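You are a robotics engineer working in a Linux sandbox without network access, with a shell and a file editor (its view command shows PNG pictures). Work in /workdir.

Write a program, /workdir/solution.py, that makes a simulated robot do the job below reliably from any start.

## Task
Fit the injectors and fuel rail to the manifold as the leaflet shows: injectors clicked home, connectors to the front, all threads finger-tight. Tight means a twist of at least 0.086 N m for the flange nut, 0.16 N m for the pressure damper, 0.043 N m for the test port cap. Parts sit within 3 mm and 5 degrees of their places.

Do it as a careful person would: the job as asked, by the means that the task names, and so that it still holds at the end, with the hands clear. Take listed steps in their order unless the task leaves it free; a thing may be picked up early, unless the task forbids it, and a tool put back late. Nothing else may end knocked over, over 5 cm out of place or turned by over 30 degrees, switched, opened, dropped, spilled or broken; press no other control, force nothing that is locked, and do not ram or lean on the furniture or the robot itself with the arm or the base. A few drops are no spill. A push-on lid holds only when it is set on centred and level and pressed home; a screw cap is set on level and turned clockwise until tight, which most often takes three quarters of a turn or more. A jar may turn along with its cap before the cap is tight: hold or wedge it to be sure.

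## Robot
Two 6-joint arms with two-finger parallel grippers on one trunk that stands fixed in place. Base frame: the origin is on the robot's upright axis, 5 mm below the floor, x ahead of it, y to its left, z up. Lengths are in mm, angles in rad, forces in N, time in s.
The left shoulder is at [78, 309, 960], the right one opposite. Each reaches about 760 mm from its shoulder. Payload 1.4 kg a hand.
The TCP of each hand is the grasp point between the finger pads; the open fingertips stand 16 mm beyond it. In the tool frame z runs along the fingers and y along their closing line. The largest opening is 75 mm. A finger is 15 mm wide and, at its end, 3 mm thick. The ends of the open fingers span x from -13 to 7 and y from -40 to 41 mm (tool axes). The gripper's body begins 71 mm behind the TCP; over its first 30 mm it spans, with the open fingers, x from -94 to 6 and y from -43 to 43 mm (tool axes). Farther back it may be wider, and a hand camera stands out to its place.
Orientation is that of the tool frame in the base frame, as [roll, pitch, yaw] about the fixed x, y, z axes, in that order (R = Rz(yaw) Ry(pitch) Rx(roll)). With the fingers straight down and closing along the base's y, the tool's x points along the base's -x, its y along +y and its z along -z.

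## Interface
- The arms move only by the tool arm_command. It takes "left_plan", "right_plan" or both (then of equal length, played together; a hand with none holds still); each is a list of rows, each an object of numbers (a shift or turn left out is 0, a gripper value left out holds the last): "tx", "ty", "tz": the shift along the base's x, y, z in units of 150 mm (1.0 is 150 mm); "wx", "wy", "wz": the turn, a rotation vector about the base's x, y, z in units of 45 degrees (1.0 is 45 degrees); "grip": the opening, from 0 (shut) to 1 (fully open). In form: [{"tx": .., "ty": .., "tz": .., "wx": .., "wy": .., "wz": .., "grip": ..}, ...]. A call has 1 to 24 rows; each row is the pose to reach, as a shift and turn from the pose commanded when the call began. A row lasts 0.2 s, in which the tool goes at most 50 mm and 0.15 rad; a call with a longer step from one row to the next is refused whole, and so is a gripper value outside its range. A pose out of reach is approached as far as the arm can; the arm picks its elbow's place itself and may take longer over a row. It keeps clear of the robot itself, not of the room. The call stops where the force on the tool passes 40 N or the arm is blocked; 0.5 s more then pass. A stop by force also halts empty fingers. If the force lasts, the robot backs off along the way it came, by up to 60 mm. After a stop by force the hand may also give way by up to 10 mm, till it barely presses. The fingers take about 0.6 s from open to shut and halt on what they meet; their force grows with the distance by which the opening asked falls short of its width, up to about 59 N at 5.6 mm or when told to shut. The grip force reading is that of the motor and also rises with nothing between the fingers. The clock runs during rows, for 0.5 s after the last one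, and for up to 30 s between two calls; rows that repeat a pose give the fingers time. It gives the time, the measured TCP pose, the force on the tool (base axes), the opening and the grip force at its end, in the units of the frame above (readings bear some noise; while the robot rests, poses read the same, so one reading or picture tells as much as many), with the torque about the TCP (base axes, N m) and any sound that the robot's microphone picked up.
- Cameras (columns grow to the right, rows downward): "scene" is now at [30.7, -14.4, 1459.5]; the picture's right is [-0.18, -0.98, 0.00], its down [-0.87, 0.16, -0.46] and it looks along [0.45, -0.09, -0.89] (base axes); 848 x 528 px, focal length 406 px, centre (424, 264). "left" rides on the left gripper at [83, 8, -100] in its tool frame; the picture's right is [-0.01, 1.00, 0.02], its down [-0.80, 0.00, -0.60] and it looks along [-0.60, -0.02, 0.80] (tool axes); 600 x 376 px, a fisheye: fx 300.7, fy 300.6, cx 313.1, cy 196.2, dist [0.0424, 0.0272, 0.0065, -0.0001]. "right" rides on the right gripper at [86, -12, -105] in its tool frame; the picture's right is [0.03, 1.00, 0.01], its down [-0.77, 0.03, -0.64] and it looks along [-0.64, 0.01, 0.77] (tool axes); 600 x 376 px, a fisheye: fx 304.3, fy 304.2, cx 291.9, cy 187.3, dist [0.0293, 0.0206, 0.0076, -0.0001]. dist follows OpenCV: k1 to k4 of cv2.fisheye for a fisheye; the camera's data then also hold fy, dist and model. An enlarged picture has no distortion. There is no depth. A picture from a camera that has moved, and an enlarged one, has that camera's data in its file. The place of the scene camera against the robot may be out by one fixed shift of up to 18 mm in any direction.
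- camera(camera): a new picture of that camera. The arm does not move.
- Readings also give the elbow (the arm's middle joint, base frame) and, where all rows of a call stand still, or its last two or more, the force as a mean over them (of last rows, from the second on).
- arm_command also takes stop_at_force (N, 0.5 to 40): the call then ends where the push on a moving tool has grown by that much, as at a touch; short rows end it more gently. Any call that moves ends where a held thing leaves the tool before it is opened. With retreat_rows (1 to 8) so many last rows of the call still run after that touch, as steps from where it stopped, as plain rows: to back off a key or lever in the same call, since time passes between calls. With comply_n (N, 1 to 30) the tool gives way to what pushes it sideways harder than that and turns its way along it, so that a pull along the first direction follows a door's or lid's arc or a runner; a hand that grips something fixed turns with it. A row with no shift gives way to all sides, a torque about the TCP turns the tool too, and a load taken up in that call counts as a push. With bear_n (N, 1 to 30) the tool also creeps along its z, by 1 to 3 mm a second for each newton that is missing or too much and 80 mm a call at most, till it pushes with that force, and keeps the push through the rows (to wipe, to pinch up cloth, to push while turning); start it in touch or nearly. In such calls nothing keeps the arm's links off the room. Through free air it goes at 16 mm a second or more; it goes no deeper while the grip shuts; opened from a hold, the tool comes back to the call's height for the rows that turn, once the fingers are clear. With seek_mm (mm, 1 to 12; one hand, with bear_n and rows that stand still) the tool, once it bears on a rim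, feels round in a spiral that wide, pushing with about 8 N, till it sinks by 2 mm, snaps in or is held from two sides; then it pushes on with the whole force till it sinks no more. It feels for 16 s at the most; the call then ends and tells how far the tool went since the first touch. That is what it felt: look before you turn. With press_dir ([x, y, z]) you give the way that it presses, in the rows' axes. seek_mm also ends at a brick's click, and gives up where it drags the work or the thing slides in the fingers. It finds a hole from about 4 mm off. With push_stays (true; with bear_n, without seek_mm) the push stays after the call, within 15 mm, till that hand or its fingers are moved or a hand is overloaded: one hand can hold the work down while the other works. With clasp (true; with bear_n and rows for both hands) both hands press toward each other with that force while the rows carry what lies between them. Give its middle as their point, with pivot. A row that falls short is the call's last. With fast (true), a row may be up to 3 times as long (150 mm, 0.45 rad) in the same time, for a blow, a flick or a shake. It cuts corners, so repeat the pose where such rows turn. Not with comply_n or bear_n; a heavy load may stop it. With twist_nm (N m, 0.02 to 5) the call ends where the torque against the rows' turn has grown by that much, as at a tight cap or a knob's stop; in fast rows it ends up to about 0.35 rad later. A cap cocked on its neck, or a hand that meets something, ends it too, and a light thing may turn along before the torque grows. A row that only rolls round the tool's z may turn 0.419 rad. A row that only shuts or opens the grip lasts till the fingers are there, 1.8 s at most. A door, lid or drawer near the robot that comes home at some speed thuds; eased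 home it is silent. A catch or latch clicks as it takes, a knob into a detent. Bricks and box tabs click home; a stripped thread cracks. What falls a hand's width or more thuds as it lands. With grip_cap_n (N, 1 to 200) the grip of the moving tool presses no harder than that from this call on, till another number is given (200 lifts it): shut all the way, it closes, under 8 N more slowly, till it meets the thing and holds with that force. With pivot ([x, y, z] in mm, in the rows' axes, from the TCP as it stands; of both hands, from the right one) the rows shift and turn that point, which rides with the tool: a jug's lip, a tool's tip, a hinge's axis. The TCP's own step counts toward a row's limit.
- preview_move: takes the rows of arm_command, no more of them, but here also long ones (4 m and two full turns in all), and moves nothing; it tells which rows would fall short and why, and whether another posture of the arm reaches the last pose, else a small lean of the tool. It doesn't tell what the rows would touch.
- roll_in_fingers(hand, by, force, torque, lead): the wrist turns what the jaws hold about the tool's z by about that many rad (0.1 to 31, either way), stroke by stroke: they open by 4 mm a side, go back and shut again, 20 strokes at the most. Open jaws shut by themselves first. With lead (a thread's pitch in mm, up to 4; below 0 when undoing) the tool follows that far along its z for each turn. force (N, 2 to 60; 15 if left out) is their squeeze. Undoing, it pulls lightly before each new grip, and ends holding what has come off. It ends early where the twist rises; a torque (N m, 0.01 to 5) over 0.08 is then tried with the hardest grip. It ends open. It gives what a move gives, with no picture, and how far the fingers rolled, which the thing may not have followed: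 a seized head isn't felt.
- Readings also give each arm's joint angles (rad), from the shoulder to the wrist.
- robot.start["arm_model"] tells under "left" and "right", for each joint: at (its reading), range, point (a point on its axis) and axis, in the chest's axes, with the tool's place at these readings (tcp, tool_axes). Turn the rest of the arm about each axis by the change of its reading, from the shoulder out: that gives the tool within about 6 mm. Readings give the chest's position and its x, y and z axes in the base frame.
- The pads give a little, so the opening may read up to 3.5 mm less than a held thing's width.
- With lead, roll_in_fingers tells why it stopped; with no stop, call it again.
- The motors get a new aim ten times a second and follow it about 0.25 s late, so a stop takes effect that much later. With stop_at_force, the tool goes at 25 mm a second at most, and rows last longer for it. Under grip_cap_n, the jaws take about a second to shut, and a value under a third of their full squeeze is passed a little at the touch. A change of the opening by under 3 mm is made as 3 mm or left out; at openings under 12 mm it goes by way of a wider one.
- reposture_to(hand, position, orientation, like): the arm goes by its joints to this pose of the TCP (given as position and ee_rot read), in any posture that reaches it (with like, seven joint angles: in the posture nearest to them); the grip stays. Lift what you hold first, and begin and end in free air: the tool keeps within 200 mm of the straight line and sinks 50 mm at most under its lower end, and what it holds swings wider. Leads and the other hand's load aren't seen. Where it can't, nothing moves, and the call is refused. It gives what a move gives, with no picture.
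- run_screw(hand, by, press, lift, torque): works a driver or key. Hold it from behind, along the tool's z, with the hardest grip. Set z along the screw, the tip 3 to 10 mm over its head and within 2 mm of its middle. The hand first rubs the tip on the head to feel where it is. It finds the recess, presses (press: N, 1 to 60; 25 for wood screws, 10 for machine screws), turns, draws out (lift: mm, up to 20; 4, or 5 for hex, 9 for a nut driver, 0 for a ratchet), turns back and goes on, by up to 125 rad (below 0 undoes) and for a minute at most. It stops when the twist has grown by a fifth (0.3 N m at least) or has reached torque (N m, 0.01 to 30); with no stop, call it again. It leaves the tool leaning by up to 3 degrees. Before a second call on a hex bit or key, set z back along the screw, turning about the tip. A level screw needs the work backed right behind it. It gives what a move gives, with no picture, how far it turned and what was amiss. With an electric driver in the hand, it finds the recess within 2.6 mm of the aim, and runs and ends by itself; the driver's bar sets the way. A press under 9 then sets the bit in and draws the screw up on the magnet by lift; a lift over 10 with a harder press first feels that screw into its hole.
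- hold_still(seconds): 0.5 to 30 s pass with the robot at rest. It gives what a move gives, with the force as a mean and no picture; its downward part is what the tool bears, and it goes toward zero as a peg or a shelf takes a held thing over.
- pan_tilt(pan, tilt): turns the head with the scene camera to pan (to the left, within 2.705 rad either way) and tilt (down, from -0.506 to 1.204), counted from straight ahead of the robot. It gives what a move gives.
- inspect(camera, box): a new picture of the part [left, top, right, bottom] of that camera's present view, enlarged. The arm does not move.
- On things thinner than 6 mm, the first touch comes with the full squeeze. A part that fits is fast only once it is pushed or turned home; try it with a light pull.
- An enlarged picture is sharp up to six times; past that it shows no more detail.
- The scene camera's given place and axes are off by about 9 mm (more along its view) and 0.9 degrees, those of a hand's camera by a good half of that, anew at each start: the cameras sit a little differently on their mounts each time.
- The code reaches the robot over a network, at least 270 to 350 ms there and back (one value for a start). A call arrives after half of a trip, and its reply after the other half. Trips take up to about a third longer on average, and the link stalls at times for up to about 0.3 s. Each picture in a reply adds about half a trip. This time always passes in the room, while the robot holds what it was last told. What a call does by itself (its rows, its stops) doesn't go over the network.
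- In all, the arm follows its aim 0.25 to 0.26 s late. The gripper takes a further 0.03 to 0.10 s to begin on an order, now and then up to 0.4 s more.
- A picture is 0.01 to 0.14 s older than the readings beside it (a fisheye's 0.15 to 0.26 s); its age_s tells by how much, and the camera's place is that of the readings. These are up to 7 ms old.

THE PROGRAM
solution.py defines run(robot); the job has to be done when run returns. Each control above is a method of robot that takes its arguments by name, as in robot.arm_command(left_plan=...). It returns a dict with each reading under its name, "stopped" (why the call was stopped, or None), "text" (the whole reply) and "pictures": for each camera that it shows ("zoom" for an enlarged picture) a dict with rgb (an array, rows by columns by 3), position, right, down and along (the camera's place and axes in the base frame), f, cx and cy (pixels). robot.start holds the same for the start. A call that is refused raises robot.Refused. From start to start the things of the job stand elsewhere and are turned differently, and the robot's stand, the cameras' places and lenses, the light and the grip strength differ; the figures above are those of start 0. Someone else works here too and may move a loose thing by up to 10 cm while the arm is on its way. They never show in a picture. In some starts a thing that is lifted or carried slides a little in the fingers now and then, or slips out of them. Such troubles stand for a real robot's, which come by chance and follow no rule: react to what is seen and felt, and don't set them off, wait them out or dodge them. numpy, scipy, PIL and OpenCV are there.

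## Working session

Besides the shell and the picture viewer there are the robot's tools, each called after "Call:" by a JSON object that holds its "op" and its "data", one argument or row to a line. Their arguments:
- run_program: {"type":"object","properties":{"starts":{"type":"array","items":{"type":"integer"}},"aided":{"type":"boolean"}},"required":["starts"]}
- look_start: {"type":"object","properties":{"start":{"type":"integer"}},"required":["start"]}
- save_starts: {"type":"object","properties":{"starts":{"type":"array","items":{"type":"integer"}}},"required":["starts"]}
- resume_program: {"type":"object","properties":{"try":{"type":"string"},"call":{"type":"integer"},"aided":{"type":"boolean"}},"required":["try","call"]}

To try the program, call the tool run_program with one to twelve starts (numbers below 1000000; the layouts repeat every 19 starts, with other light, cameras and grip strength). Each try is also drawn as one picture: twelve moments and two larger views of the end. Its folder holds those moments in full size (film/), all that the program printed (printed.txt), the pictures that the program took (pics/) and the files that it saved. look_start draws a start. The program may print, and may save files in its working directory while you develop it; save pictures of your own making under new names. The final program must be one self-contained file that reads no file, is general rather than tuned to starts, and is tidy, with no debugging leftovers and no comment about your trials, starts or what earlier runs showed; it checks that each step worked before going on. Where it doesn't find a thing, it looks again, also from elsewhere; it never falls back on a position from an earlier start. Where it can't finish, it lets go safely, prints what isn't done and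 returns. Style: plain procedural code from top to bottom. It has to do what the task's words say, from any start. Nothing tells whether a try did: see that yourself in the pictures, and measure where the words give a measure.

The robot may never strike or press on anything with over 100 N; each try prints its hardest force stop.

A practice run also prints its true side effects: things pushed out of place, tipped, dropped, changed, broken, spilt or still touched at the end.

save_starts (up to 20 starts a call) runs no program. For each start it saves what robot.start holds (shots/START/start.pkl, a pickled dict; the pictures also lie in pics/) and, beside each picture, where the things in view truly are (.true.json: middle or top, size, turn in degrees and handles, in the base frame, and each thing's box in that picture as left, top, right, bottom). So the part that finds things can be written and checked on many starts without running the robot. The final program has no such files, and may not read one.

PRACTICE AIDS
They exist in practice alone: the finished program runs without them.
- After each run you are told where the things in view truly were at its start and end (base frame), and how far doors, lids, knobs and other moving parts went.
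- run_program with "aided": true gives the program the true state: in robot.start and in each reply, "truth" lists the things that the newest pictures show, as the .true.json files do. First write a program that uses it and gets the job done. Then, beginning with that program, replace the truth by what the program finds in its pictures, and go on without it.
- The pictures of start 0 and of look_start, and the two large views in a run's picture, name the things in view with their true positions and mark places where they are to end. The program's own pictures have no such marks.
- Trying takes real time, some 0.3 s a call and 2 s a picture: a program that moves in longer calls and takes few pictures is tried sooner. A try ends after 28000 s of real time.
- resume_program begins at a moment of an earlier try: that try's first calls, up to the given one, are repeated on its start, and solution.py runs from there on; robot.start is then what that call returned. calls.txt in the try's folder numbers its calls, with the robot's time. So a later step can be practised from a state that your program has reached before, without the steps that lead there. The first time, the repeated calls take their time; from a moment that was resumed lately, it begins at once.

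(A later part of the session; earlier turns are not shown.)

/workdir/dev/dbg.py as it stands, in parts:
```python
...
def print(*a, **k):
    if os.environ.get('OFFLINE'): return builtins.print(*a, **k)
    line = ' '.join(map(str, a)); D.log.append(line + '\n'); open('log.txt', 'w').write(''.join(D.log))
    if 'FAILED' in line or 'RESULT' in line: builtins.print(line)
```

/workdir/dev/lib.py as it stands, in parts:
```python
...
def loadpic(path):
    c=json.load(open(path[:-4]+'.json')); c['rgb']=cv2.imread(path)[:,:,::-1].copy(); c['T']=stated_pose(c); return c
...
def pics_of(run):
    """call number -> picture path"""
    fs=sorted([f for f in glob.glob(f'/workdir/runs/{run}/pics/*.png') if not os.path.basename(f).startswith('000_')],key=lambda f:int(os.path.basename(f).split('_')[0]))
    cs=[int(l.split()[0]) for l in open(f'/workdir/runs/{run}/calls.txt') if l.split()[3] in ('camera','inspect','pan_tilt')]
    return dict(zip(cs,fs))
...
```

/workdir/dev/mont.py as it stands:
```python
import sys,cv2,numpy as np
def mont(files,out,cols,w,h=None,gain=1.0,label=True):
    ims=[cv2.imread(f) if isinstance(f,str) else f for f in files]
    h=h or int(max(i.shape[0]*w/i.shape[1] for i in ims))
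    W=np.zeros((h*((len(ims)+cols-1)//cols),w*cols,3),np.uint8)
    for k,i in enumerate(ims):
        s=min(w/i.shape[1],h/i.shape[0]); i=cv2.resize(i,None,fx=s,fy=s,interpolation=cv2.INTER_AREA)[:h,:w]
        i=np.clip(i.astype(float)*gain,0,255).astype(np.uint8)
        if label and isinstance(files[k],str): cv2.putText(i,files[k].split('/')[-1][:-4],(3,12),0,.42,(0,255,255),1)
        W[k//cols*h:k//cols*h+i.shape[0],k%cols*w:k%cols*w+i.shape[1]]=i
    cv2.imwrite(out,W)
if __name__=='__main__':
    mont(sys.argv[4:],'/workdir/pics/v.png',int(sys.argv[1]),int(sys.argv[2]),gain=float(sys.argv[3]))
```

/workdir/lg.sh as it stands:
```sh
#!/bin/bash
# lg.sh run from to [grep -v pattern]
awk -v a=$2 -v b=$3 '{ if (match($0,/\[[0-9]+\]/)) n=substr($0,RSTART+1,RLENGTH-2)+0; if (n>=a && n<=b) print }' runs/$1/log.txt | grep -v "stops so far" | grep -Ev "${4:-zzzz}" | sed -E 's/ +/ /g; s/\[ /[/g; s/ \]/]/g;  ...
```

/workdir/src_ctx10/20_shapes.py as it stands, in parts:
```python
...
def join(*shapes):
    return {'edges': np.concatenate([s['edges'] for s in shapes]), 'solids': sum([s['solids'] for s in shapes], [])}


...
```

View /workdir/pics/v.png

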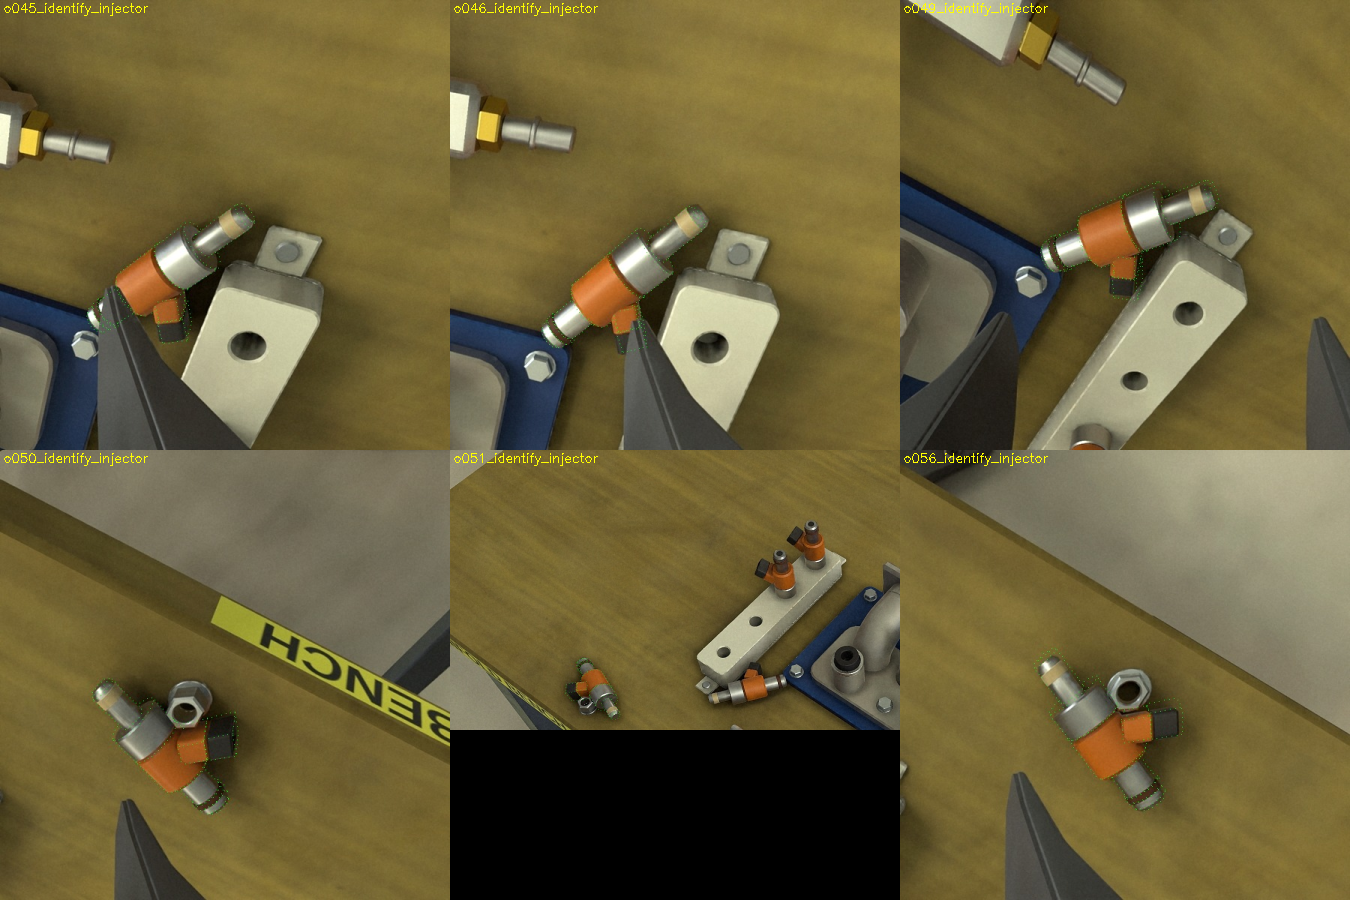

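```bash
cd /workdir; ./lg.sh 055_start177 490 547 "learn|hover|Trouble" | cut -c1-150 | head -24; echo; ./lg.sh 055_start180 472 640 "learn|hover|Trouble" | cut -c1-130 | head -14;  python dev/mont.py 2 620 1.0 runs/055_start177/s_end.jpg runs/055_start180/s_end.jpg $(ls runs/055_start177/o*identify_spacer* | tail -1) $(ls runs/055_start177/o*locate_spacer* | tail -1)
```

```text
 [500] identify spacer o92 score=0.4 q=0.4 share=1.0 [19.7 -68. 28.5] axis [-0.2 -0.9 -0.0]
[500] PLAN spacer [19.7 -68. 28.5] -> [63.3 -227.9 10.5] right cost 28.0 width 25.8 tilts 31 31 az 78 78 SHIFT real 1207
 [503] locate spacer o93 q=0.5 n=297 [0.1 0.1 0.8 -1.3 0.4 -0.9] [19.8 -67.8 29.4]
[508] glide force [-8.9 -4.5 12.6] short [2.4 -0.4 -0.4 -0.2 -0.8 -0.2] q [0.0 0.4 2.1 0.0 1.2 -1.2]
[510] TROUBLE the hand was stopped short of the spacer ['fit_part:1976', 'bring:1934', 'take_hold:1702']
[510] PLAN spacer [19.8 -67.8 29.4] -> [10.6 -228.7 9.9] right cost 28.6 width 25.8 tilts 28 28 az 79 69 SHIFT real 1252
 [514] locate spacer o94 q=0.4 n=317 [0.3 -0.0 -1.4 -1.3 0.4 -1.4] [20.1 -67.9 27.9]
[514] PLAN spacer [20.1 -67.9 27.9] -> [0.2 -242.1 3.7] right cost 31.8 width 25.8 tilts 35 38 az 77 -124 SHIFT real 1289
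 [517] locate spacer o95 q=0.4 n=317 [-0.8 0.0 -0.0 -0.2 0.0 0.1] [19.3 -67.8 27.9]
[522] glide force [-6.5 -1.2 8.8] short [1.8 -2.4 0.0 -0.4 -0.6 -0.8] q [0.0 0.4 2.2 -0.0 1.1 -1.2]
[523] glide force [-4.7 -2. 11.6] short [1.5 -1.4 0.1 -0.2 -0.5 -0.5] q [0.0 0.4 2.2 -0.0 1.1 -1.2]
[524] stopped: stopped in row 1 (right hand): the force on the tool passed its limit at 57 N (the readings are from after the stop)
[525] TROUBLE the hand was stopped short of the spacer ['fit_part:1976', 'bring:1934', 'take_hold:1702']
[525] PLAN spacer [19.3 -67.8 27.9] -> [72.5 -239.5 9.3] right cost 31.9 width 25.8 tilts 30 30 az 78 8 SHIFT real 1327
 [529] locate spacer o96 q=0.5 n=226 [1.1 0.0 0.1 -0.3 0.1 -1.] [20.5 -67.8 28.0]
[534] stopped: stopped in row 1 (right hand): the force on the tool passed its limit at 46 N (the readings are from after the stop)
[535] TROUBLE the hand was stopped short of the spacer ['fit_part:1976', 'bring:1934', 'take_hold:1702']
[535] PLAN spacer [20.5 -67.8 28.0] -> [16.7 -235.4 9.4] right cost 33.8 width 25.8 tilts 30 31 az 78 28 SHIFT real 1364
 [539] locate spacer o97 q=0.4 n=346 [0.3 0.0 -0.7 0.1 -0.0 0.7] [20.8 -67.7 27.2]
[544] stopped: stopped in row 1 (right hand): the force on the tool passed its limit at 41 N (the readings are from after the stop)
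[545] TROUBLE the hand was stopped short of the spacer ['fit_part:1976', 'bring:1934', 'take_hold:1702']
[545] PLAN spacer [20.8 -67.7 27.2] -> [67.7 -230.1 9.3] right cost 36.1 width 25.8 tilts 31 31 az 79 59 SHIFT real 1403
[545] TROUBLE there is no grip for the spacer ['fit_part:1976', 'bring:1928', 'plan_next:1602']
Giving up: a step went wrong too often

[472] CHECKPOINT d03 real 1182
[472] TROUBLE the spacer is not between the fingers ['fit_part:1976', 'bring:1938', 'set_down:1820', 'line_up:1755', 'check_grip:1
 [479] locate spacer o87 q=0.2 n=277 [0.0 0.0 -5.4 0.4 0.2 0.] [38.0 88.0 97.9]
 [480] locate spacer o88 q=0.1 n=288 [0.7 -0.0 -0.4 0.3 1.4 -0.] [38.7 87.9 106.9]
 [481] locate spacer o89 q=0.2 n=301 [0.0 -0.2 -0.7 3.2 2.5 -0.] [38.0 87.7 110.6]
 [482] locate spacer o90 q=0.2 n=293 [0.3 -0.2 -1.0 1.1 3.0 -0.] [38.3 87.7 114.3]
 [483] locate spacer o91 q=0.1 n=310 [0.4 -0.5 -0.7 2.0 2.3 0.] [38.4 87.4 118.6]
 [484] locate spacer o92 q=0.2 n=318 [0.0 -0.9 0.1 2.7 0.1 0.] [38.0 87.0 123.5]
 [485] locate spacer o93 q=0.1 n=296 [0.1 -0.3 -1.3 3.9 0.9 0.] [38.1 87.6 126.0]
 [486] locate spacer o94 q=0.1 n=319 [-0.1 -0.4 -0.7 3.9 -0.6 -0.] [37.8 87.5 130.6]
 [487] locate spacer o95 q=0.1 n=317 [0.0 -0.3 -1.6 4.0 -1.6 -0.] [38.0 87.6 133.7]
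 [488] locate spacer o96 q=0.1 n=299 [-0.0 0.1 -1.1 -4.1 -2.3 0.] [37.9 88.1 138.2]
 [489] locate spacer o97 q=0.2 n=305 [0.0 0.1 -1.0 -0.8 0.3 0.] [38.0 88.1 142.3]
 [501] identify spacer o98 score=0.3 q=0.3 share=1.0 [-150.1 332.2 28.0] axis [0.6 0.5 -0.4]
```

View /workdir/pics/v.png

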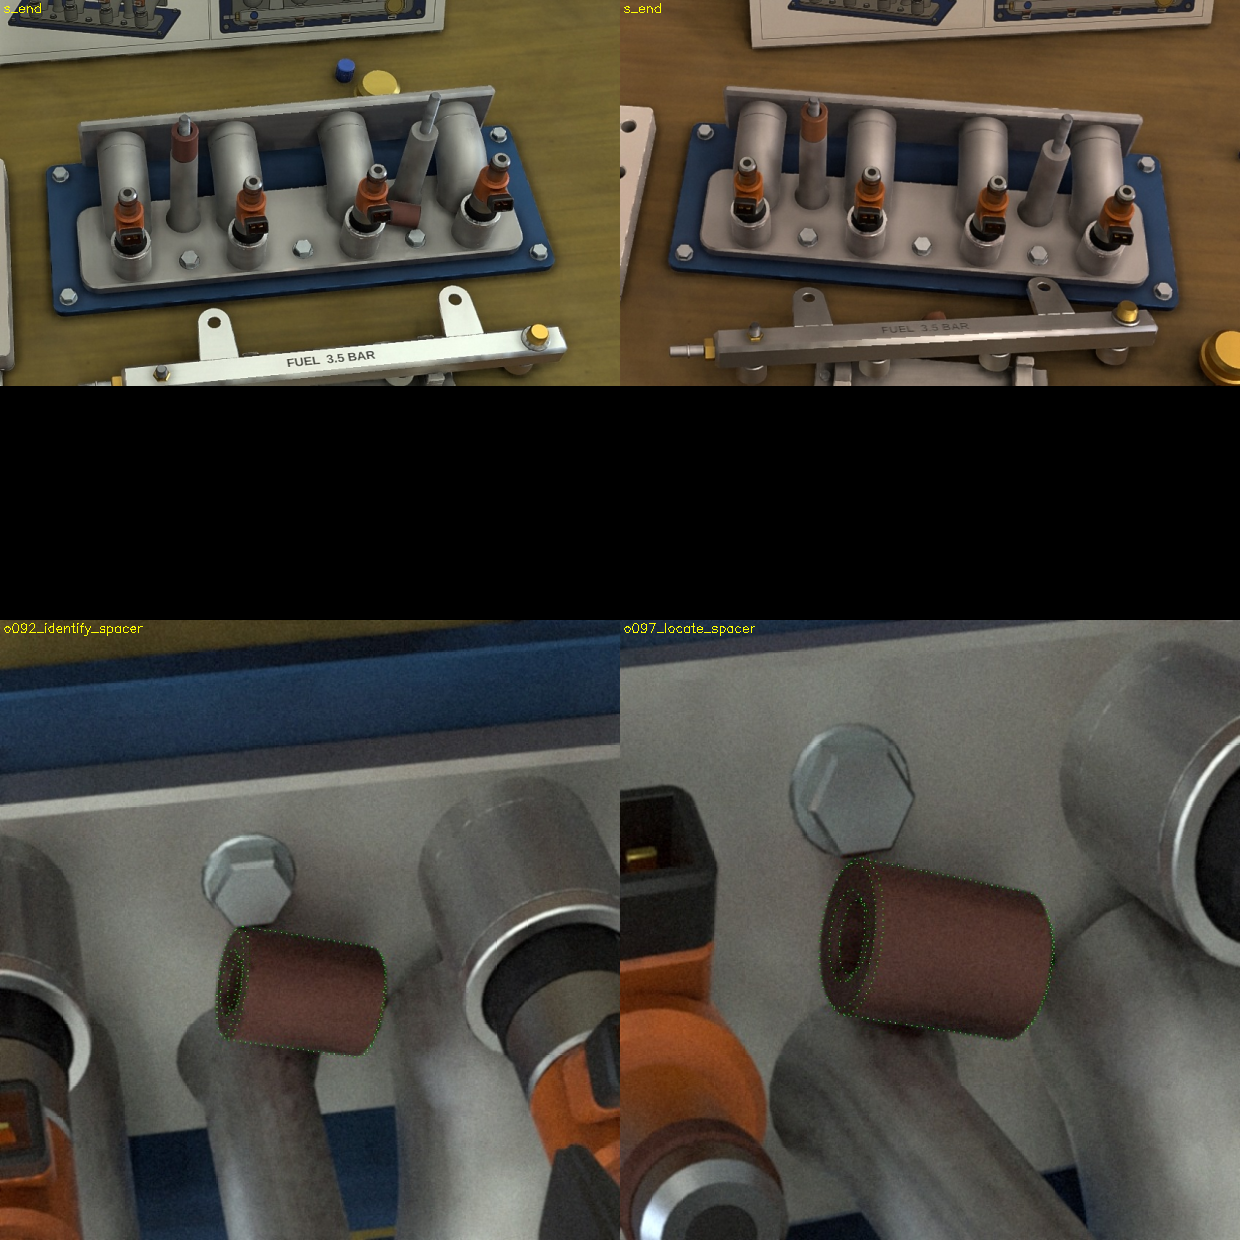

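```bash
cd /workdir; cat > dev/t7.py <<'E'
exec(open('/workdir/dev/lib.py').read())
ps=pics_of(sys.argv[1]); ks=[k for k in sorted(ps) if int(sys.argv[2])<=k<=int(sys.argv[3]) and 'scene' in ps[k]]
out=[]
for k in ks:
    p=loadpic(ps[k])
    if p['f']<900: out.append((k,ps[k]))
print([k for k,_ in out])
for k,f in out: cv2.imwrite(f'/tmp/c{k:04d}.jpg',cv2.imread(f)[100:430,200:650])
print(' '.join(f'/tmp/c{k:04d}.jpg' for k,_ in out))
E
rm -f /tmp/c0*.jpg; python dev/t7.py 055_start180 100 700; python dev/mont.py 5 270 1.5 /tmp/c0*.jpg; grep -E "PLAN" runs/055_start180/log.txt | sed -E 's/ +/ /g' | cut -c1-140 | sed -n 4,18p
```

```text
[]

[169] PLAN seal [ -60.8 -359.57 -0.01] -> [ 0. -44. 47.4] right cost 0.35 width 33 tilts 0 0 az 70 -240 final real 386
[200] PLAN seal [-66.75 73.06 0.11] -> [-150. 120. 0.01] right cost 21.03 width 29 tilts 3 3 az -46 -236 SHIFT real 455
[222] PLAN seal [-152.47 119.79 0.53] -> [ 0. -132. 47.4] right cost 0.35 width 33 tilts 0 0 az 90 -20 final real 507
[230] PLAN seal [-152.38 119.21 1.07] -> [ 0. -132. 47.4] right cost 0.35 width 33 tilts 0 0 az -240 -20 final real 524
[266] PLAN injector [ 42.03 245.41 5. ] -> [ 0. 132. 40.3] left cost 0.17 width 27 tilts 16 16 az -45 20 final real 647
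[298] PLAN injector [ -3.75 245.67 5. ] -> [ 0. 132. 40.3] left cost 0.18 width 27 tilts 16 16 az -103 -20 final real 842
[335] PLAN injector [ 88.25 245.34 4.99] -> [ 0. 44. 40.3] left cost 0.42 width 27 tilts 24 24 az -69 10 final real 919
[370] PLAN injector [-75.43 252.91 1.15] -> [ 0. -44. 40.3] right cost 0.80 width 27 tilts 21 24 az -239 -60 final real 986
[404] PLAN injector [ 39.14 203.71 10.2 ] -> [ 0. -132. 40.3] right cost 3.97 width 27 tilts 38 44 az 6 -220 final real 1045
[408] PLAN injector [ 40.15 204.87 12.77] -> [ 0. -132. 41.3] right cost 4.17 width 27 tilts 48 38 az 8 -230 RELAY real 1060
[433] PLAN injector [ -0.8 -131.66 41.43] -> [ 0. -132. 40.3] right cost 0.00 width 27 tilts 0 0 az -30 -70 final real 1111
[460] PLAN spacer [ 81.85 -207.96 0.01] -> [ 38. 88. 103.4] right cost 0.26 width 30 tilts 20 20 az 50 40 final real 1165
[577] PLAN spacer [ 148.33 -377.52 0.05] -> [ 38. 88. 103.4] right cost 0.24 width 30 tilts 20 20 az -10 40 final real 1432
[683] PLAN spacer [ 204.6 -406.47 1.17] -> [ 38. 88. 103.4] right cost 0.48 width 30 tilts 28 28 az -10 40 final real 1593[ WARN:0@0.006] global loadsave.cpp:275 findDecoder imread_('/tmp/c0*.jpg'): can't open/read file: check file path/integrity
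Traceback (most recent call last):
  File "/workdir/dev/mont.py", line 13, in <module>
    mont(sys.argv[4:],'/workdir/pics/v.png',int(sys.argv[1]),int(sys.argv[2]),gain=float(sys.argv[3]))
    ~~~~^^^^^^^^^^^^^^^^^^^^^^^^^^^^^^^^^^^^^^^^^^^^^^^^^^^^^^^^^^^^^^^^^^^^^^^^^^^^^^^^^^^^^^^^^^^^^^
  File "/workdir/dev/mont.py", line 4, in mont
    h=h or int(max(i.shape[0]*w/i.shape[1] for i in ims))
               ~~~^^^^^^^^^^^^^^^^^^^^^^^^^^^^^^^^^^^^^^
  File "/workdir/dev/mont.py", line 4, in <genexpr>
    h=h or int(max(i.shape[0]*w/i.shape[1] for i in ims))
                   ^^^^^^^
AttributeError: 'NoneType' object has no attribute 'shape'
```

View /workdir/pics/v.png

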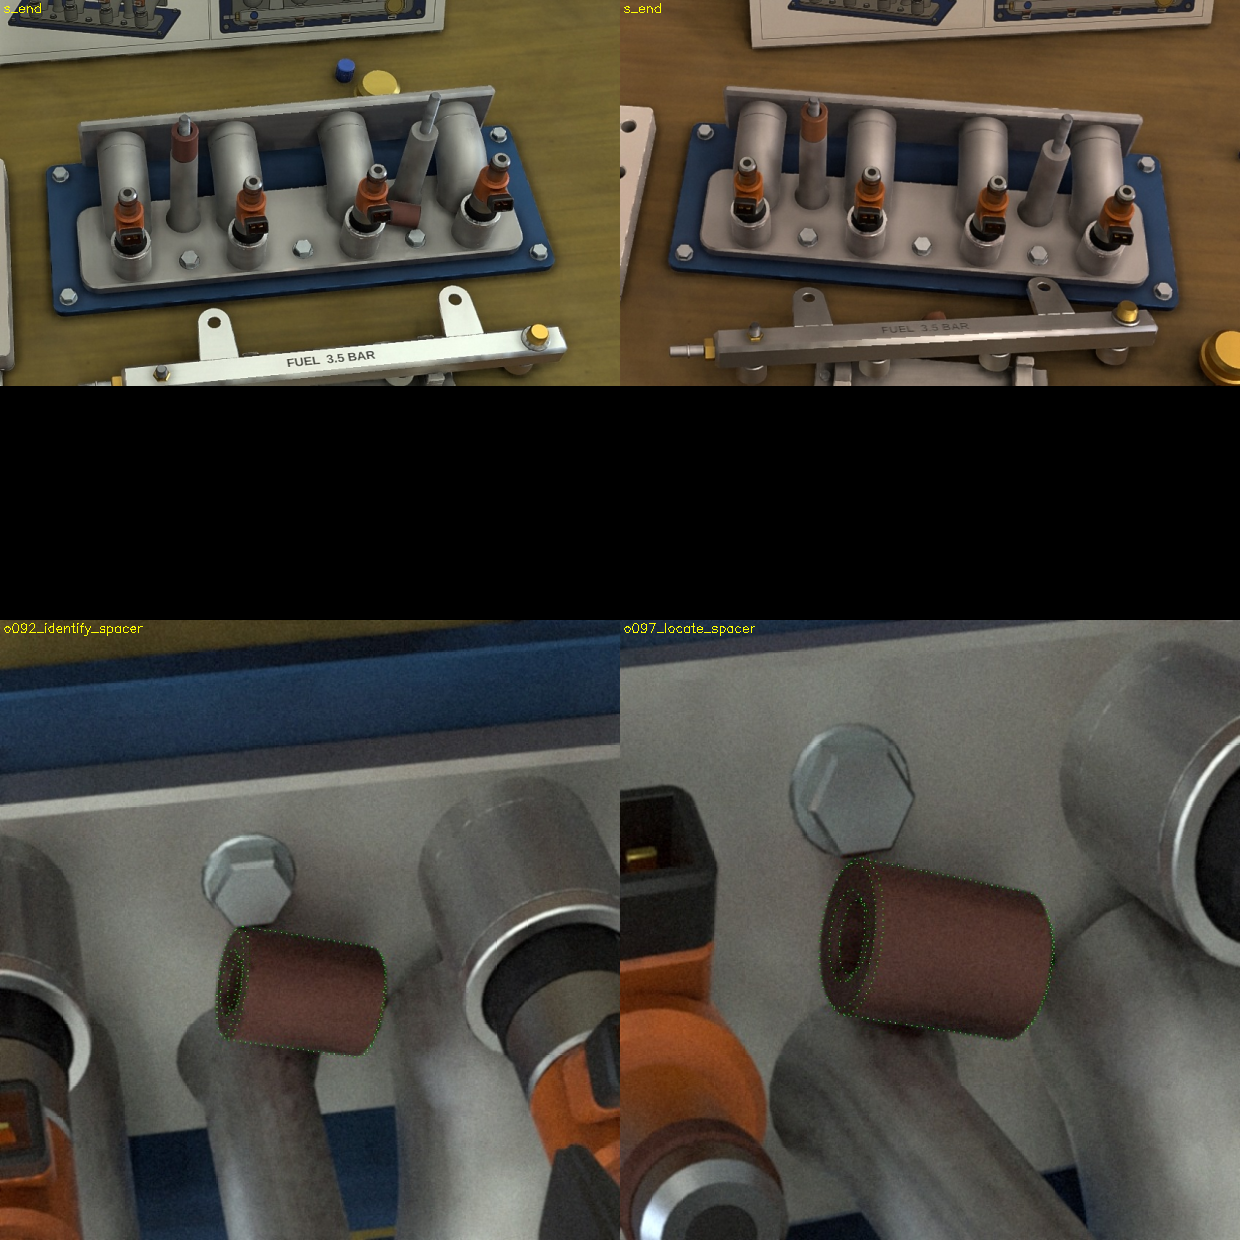

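```bash
cd /workdir && wc -l src/* && cat mk.sh fin.sh
```

```text
   103 src/10_head.py
   138 src/20_shapes.py
   220 src/30_fit.py
   205 src/40_arm.py
   217 src/50_move.py
   164 src/60_see.py
   299 src/65_find.py
   259 src/70_plan.py
   317 src/80_handle.py
   168 src/85_fit.py
    34 src/90_run.py
  2124 total
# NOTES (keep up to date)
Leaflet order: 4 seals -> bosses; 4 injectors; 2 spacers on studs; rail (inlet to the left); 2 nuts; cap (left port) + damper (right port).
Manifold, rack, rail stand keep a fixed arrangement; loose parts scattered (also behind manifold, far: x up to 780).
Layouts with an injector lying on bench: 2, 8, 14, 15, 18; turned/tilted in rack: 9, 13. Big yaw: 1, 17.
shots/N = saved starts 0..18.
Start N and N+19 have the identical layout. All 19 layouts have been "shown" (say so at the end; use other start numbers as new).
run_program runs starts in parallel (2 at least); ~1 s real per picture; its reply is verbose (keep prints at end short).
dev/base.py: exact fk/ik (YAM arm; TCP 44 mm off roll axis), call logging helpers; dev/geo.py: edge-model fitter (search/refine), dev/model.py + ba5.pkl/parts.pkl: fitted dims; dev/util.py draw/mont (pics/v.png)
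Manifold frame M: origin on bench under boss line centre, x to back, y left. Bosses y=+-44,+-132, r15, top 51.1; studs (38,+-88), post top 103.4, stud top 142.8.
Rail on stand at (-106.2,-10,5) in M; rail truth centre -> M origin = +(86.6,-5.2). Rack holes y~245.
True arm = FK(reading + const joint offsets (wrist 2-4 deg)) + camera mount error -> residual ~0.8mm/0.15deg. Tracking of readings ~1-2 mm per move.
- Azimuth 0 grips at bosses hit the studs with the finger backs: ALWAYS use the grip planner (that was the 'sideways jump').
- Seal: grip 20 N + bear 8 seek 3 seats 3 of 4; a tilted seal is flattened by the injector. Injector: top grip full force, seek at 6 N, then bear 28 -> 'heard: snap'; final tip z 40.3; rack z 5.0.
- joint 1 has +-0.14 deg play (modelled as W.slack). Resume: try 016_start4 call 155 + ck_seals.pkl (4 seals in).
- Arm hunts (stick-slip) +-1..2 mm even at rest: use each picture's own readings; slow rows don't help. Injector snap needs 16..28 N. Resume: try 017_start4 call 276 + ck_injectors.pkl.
0:020_start0:65 1:021_start1:47 2:021_start2:61 3:021_start3:63 4:021_start4:59 5:021_start5:64 6:021_start6:63 7:021_start7:63 8:021_start8:60 9:021_start9:62 10:022_start10:63 11:022_start11:63 12:022_start12:59 13:022_start13:63 14:022_start14:63 15:022_start15:64 16:022_start16:60 17:022_start17:60 18:022_start18:62 
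#!/bin/bash
# development build: src + debugging helpers + the given python statements
cd /workdir && (cat src/[1-9]*.py dev/dbg.py dev/dbg_run.py; for a in "$@"; do if [ -f "$a" ]; then cat "$a"; else echo "$a"; fi; done) > solution.py && python -m py_compile solution.py && wc -l solution.py
#!/bin/bash
# final build: src without the DEBUG lines
cd /workdir && cat src/[1-9]*.py | grep -v "^ *DEBUG(" > solution.py && python -m py_compile solution.py && wc -l solution.py && ! grep -n DEBUG solution.py
```

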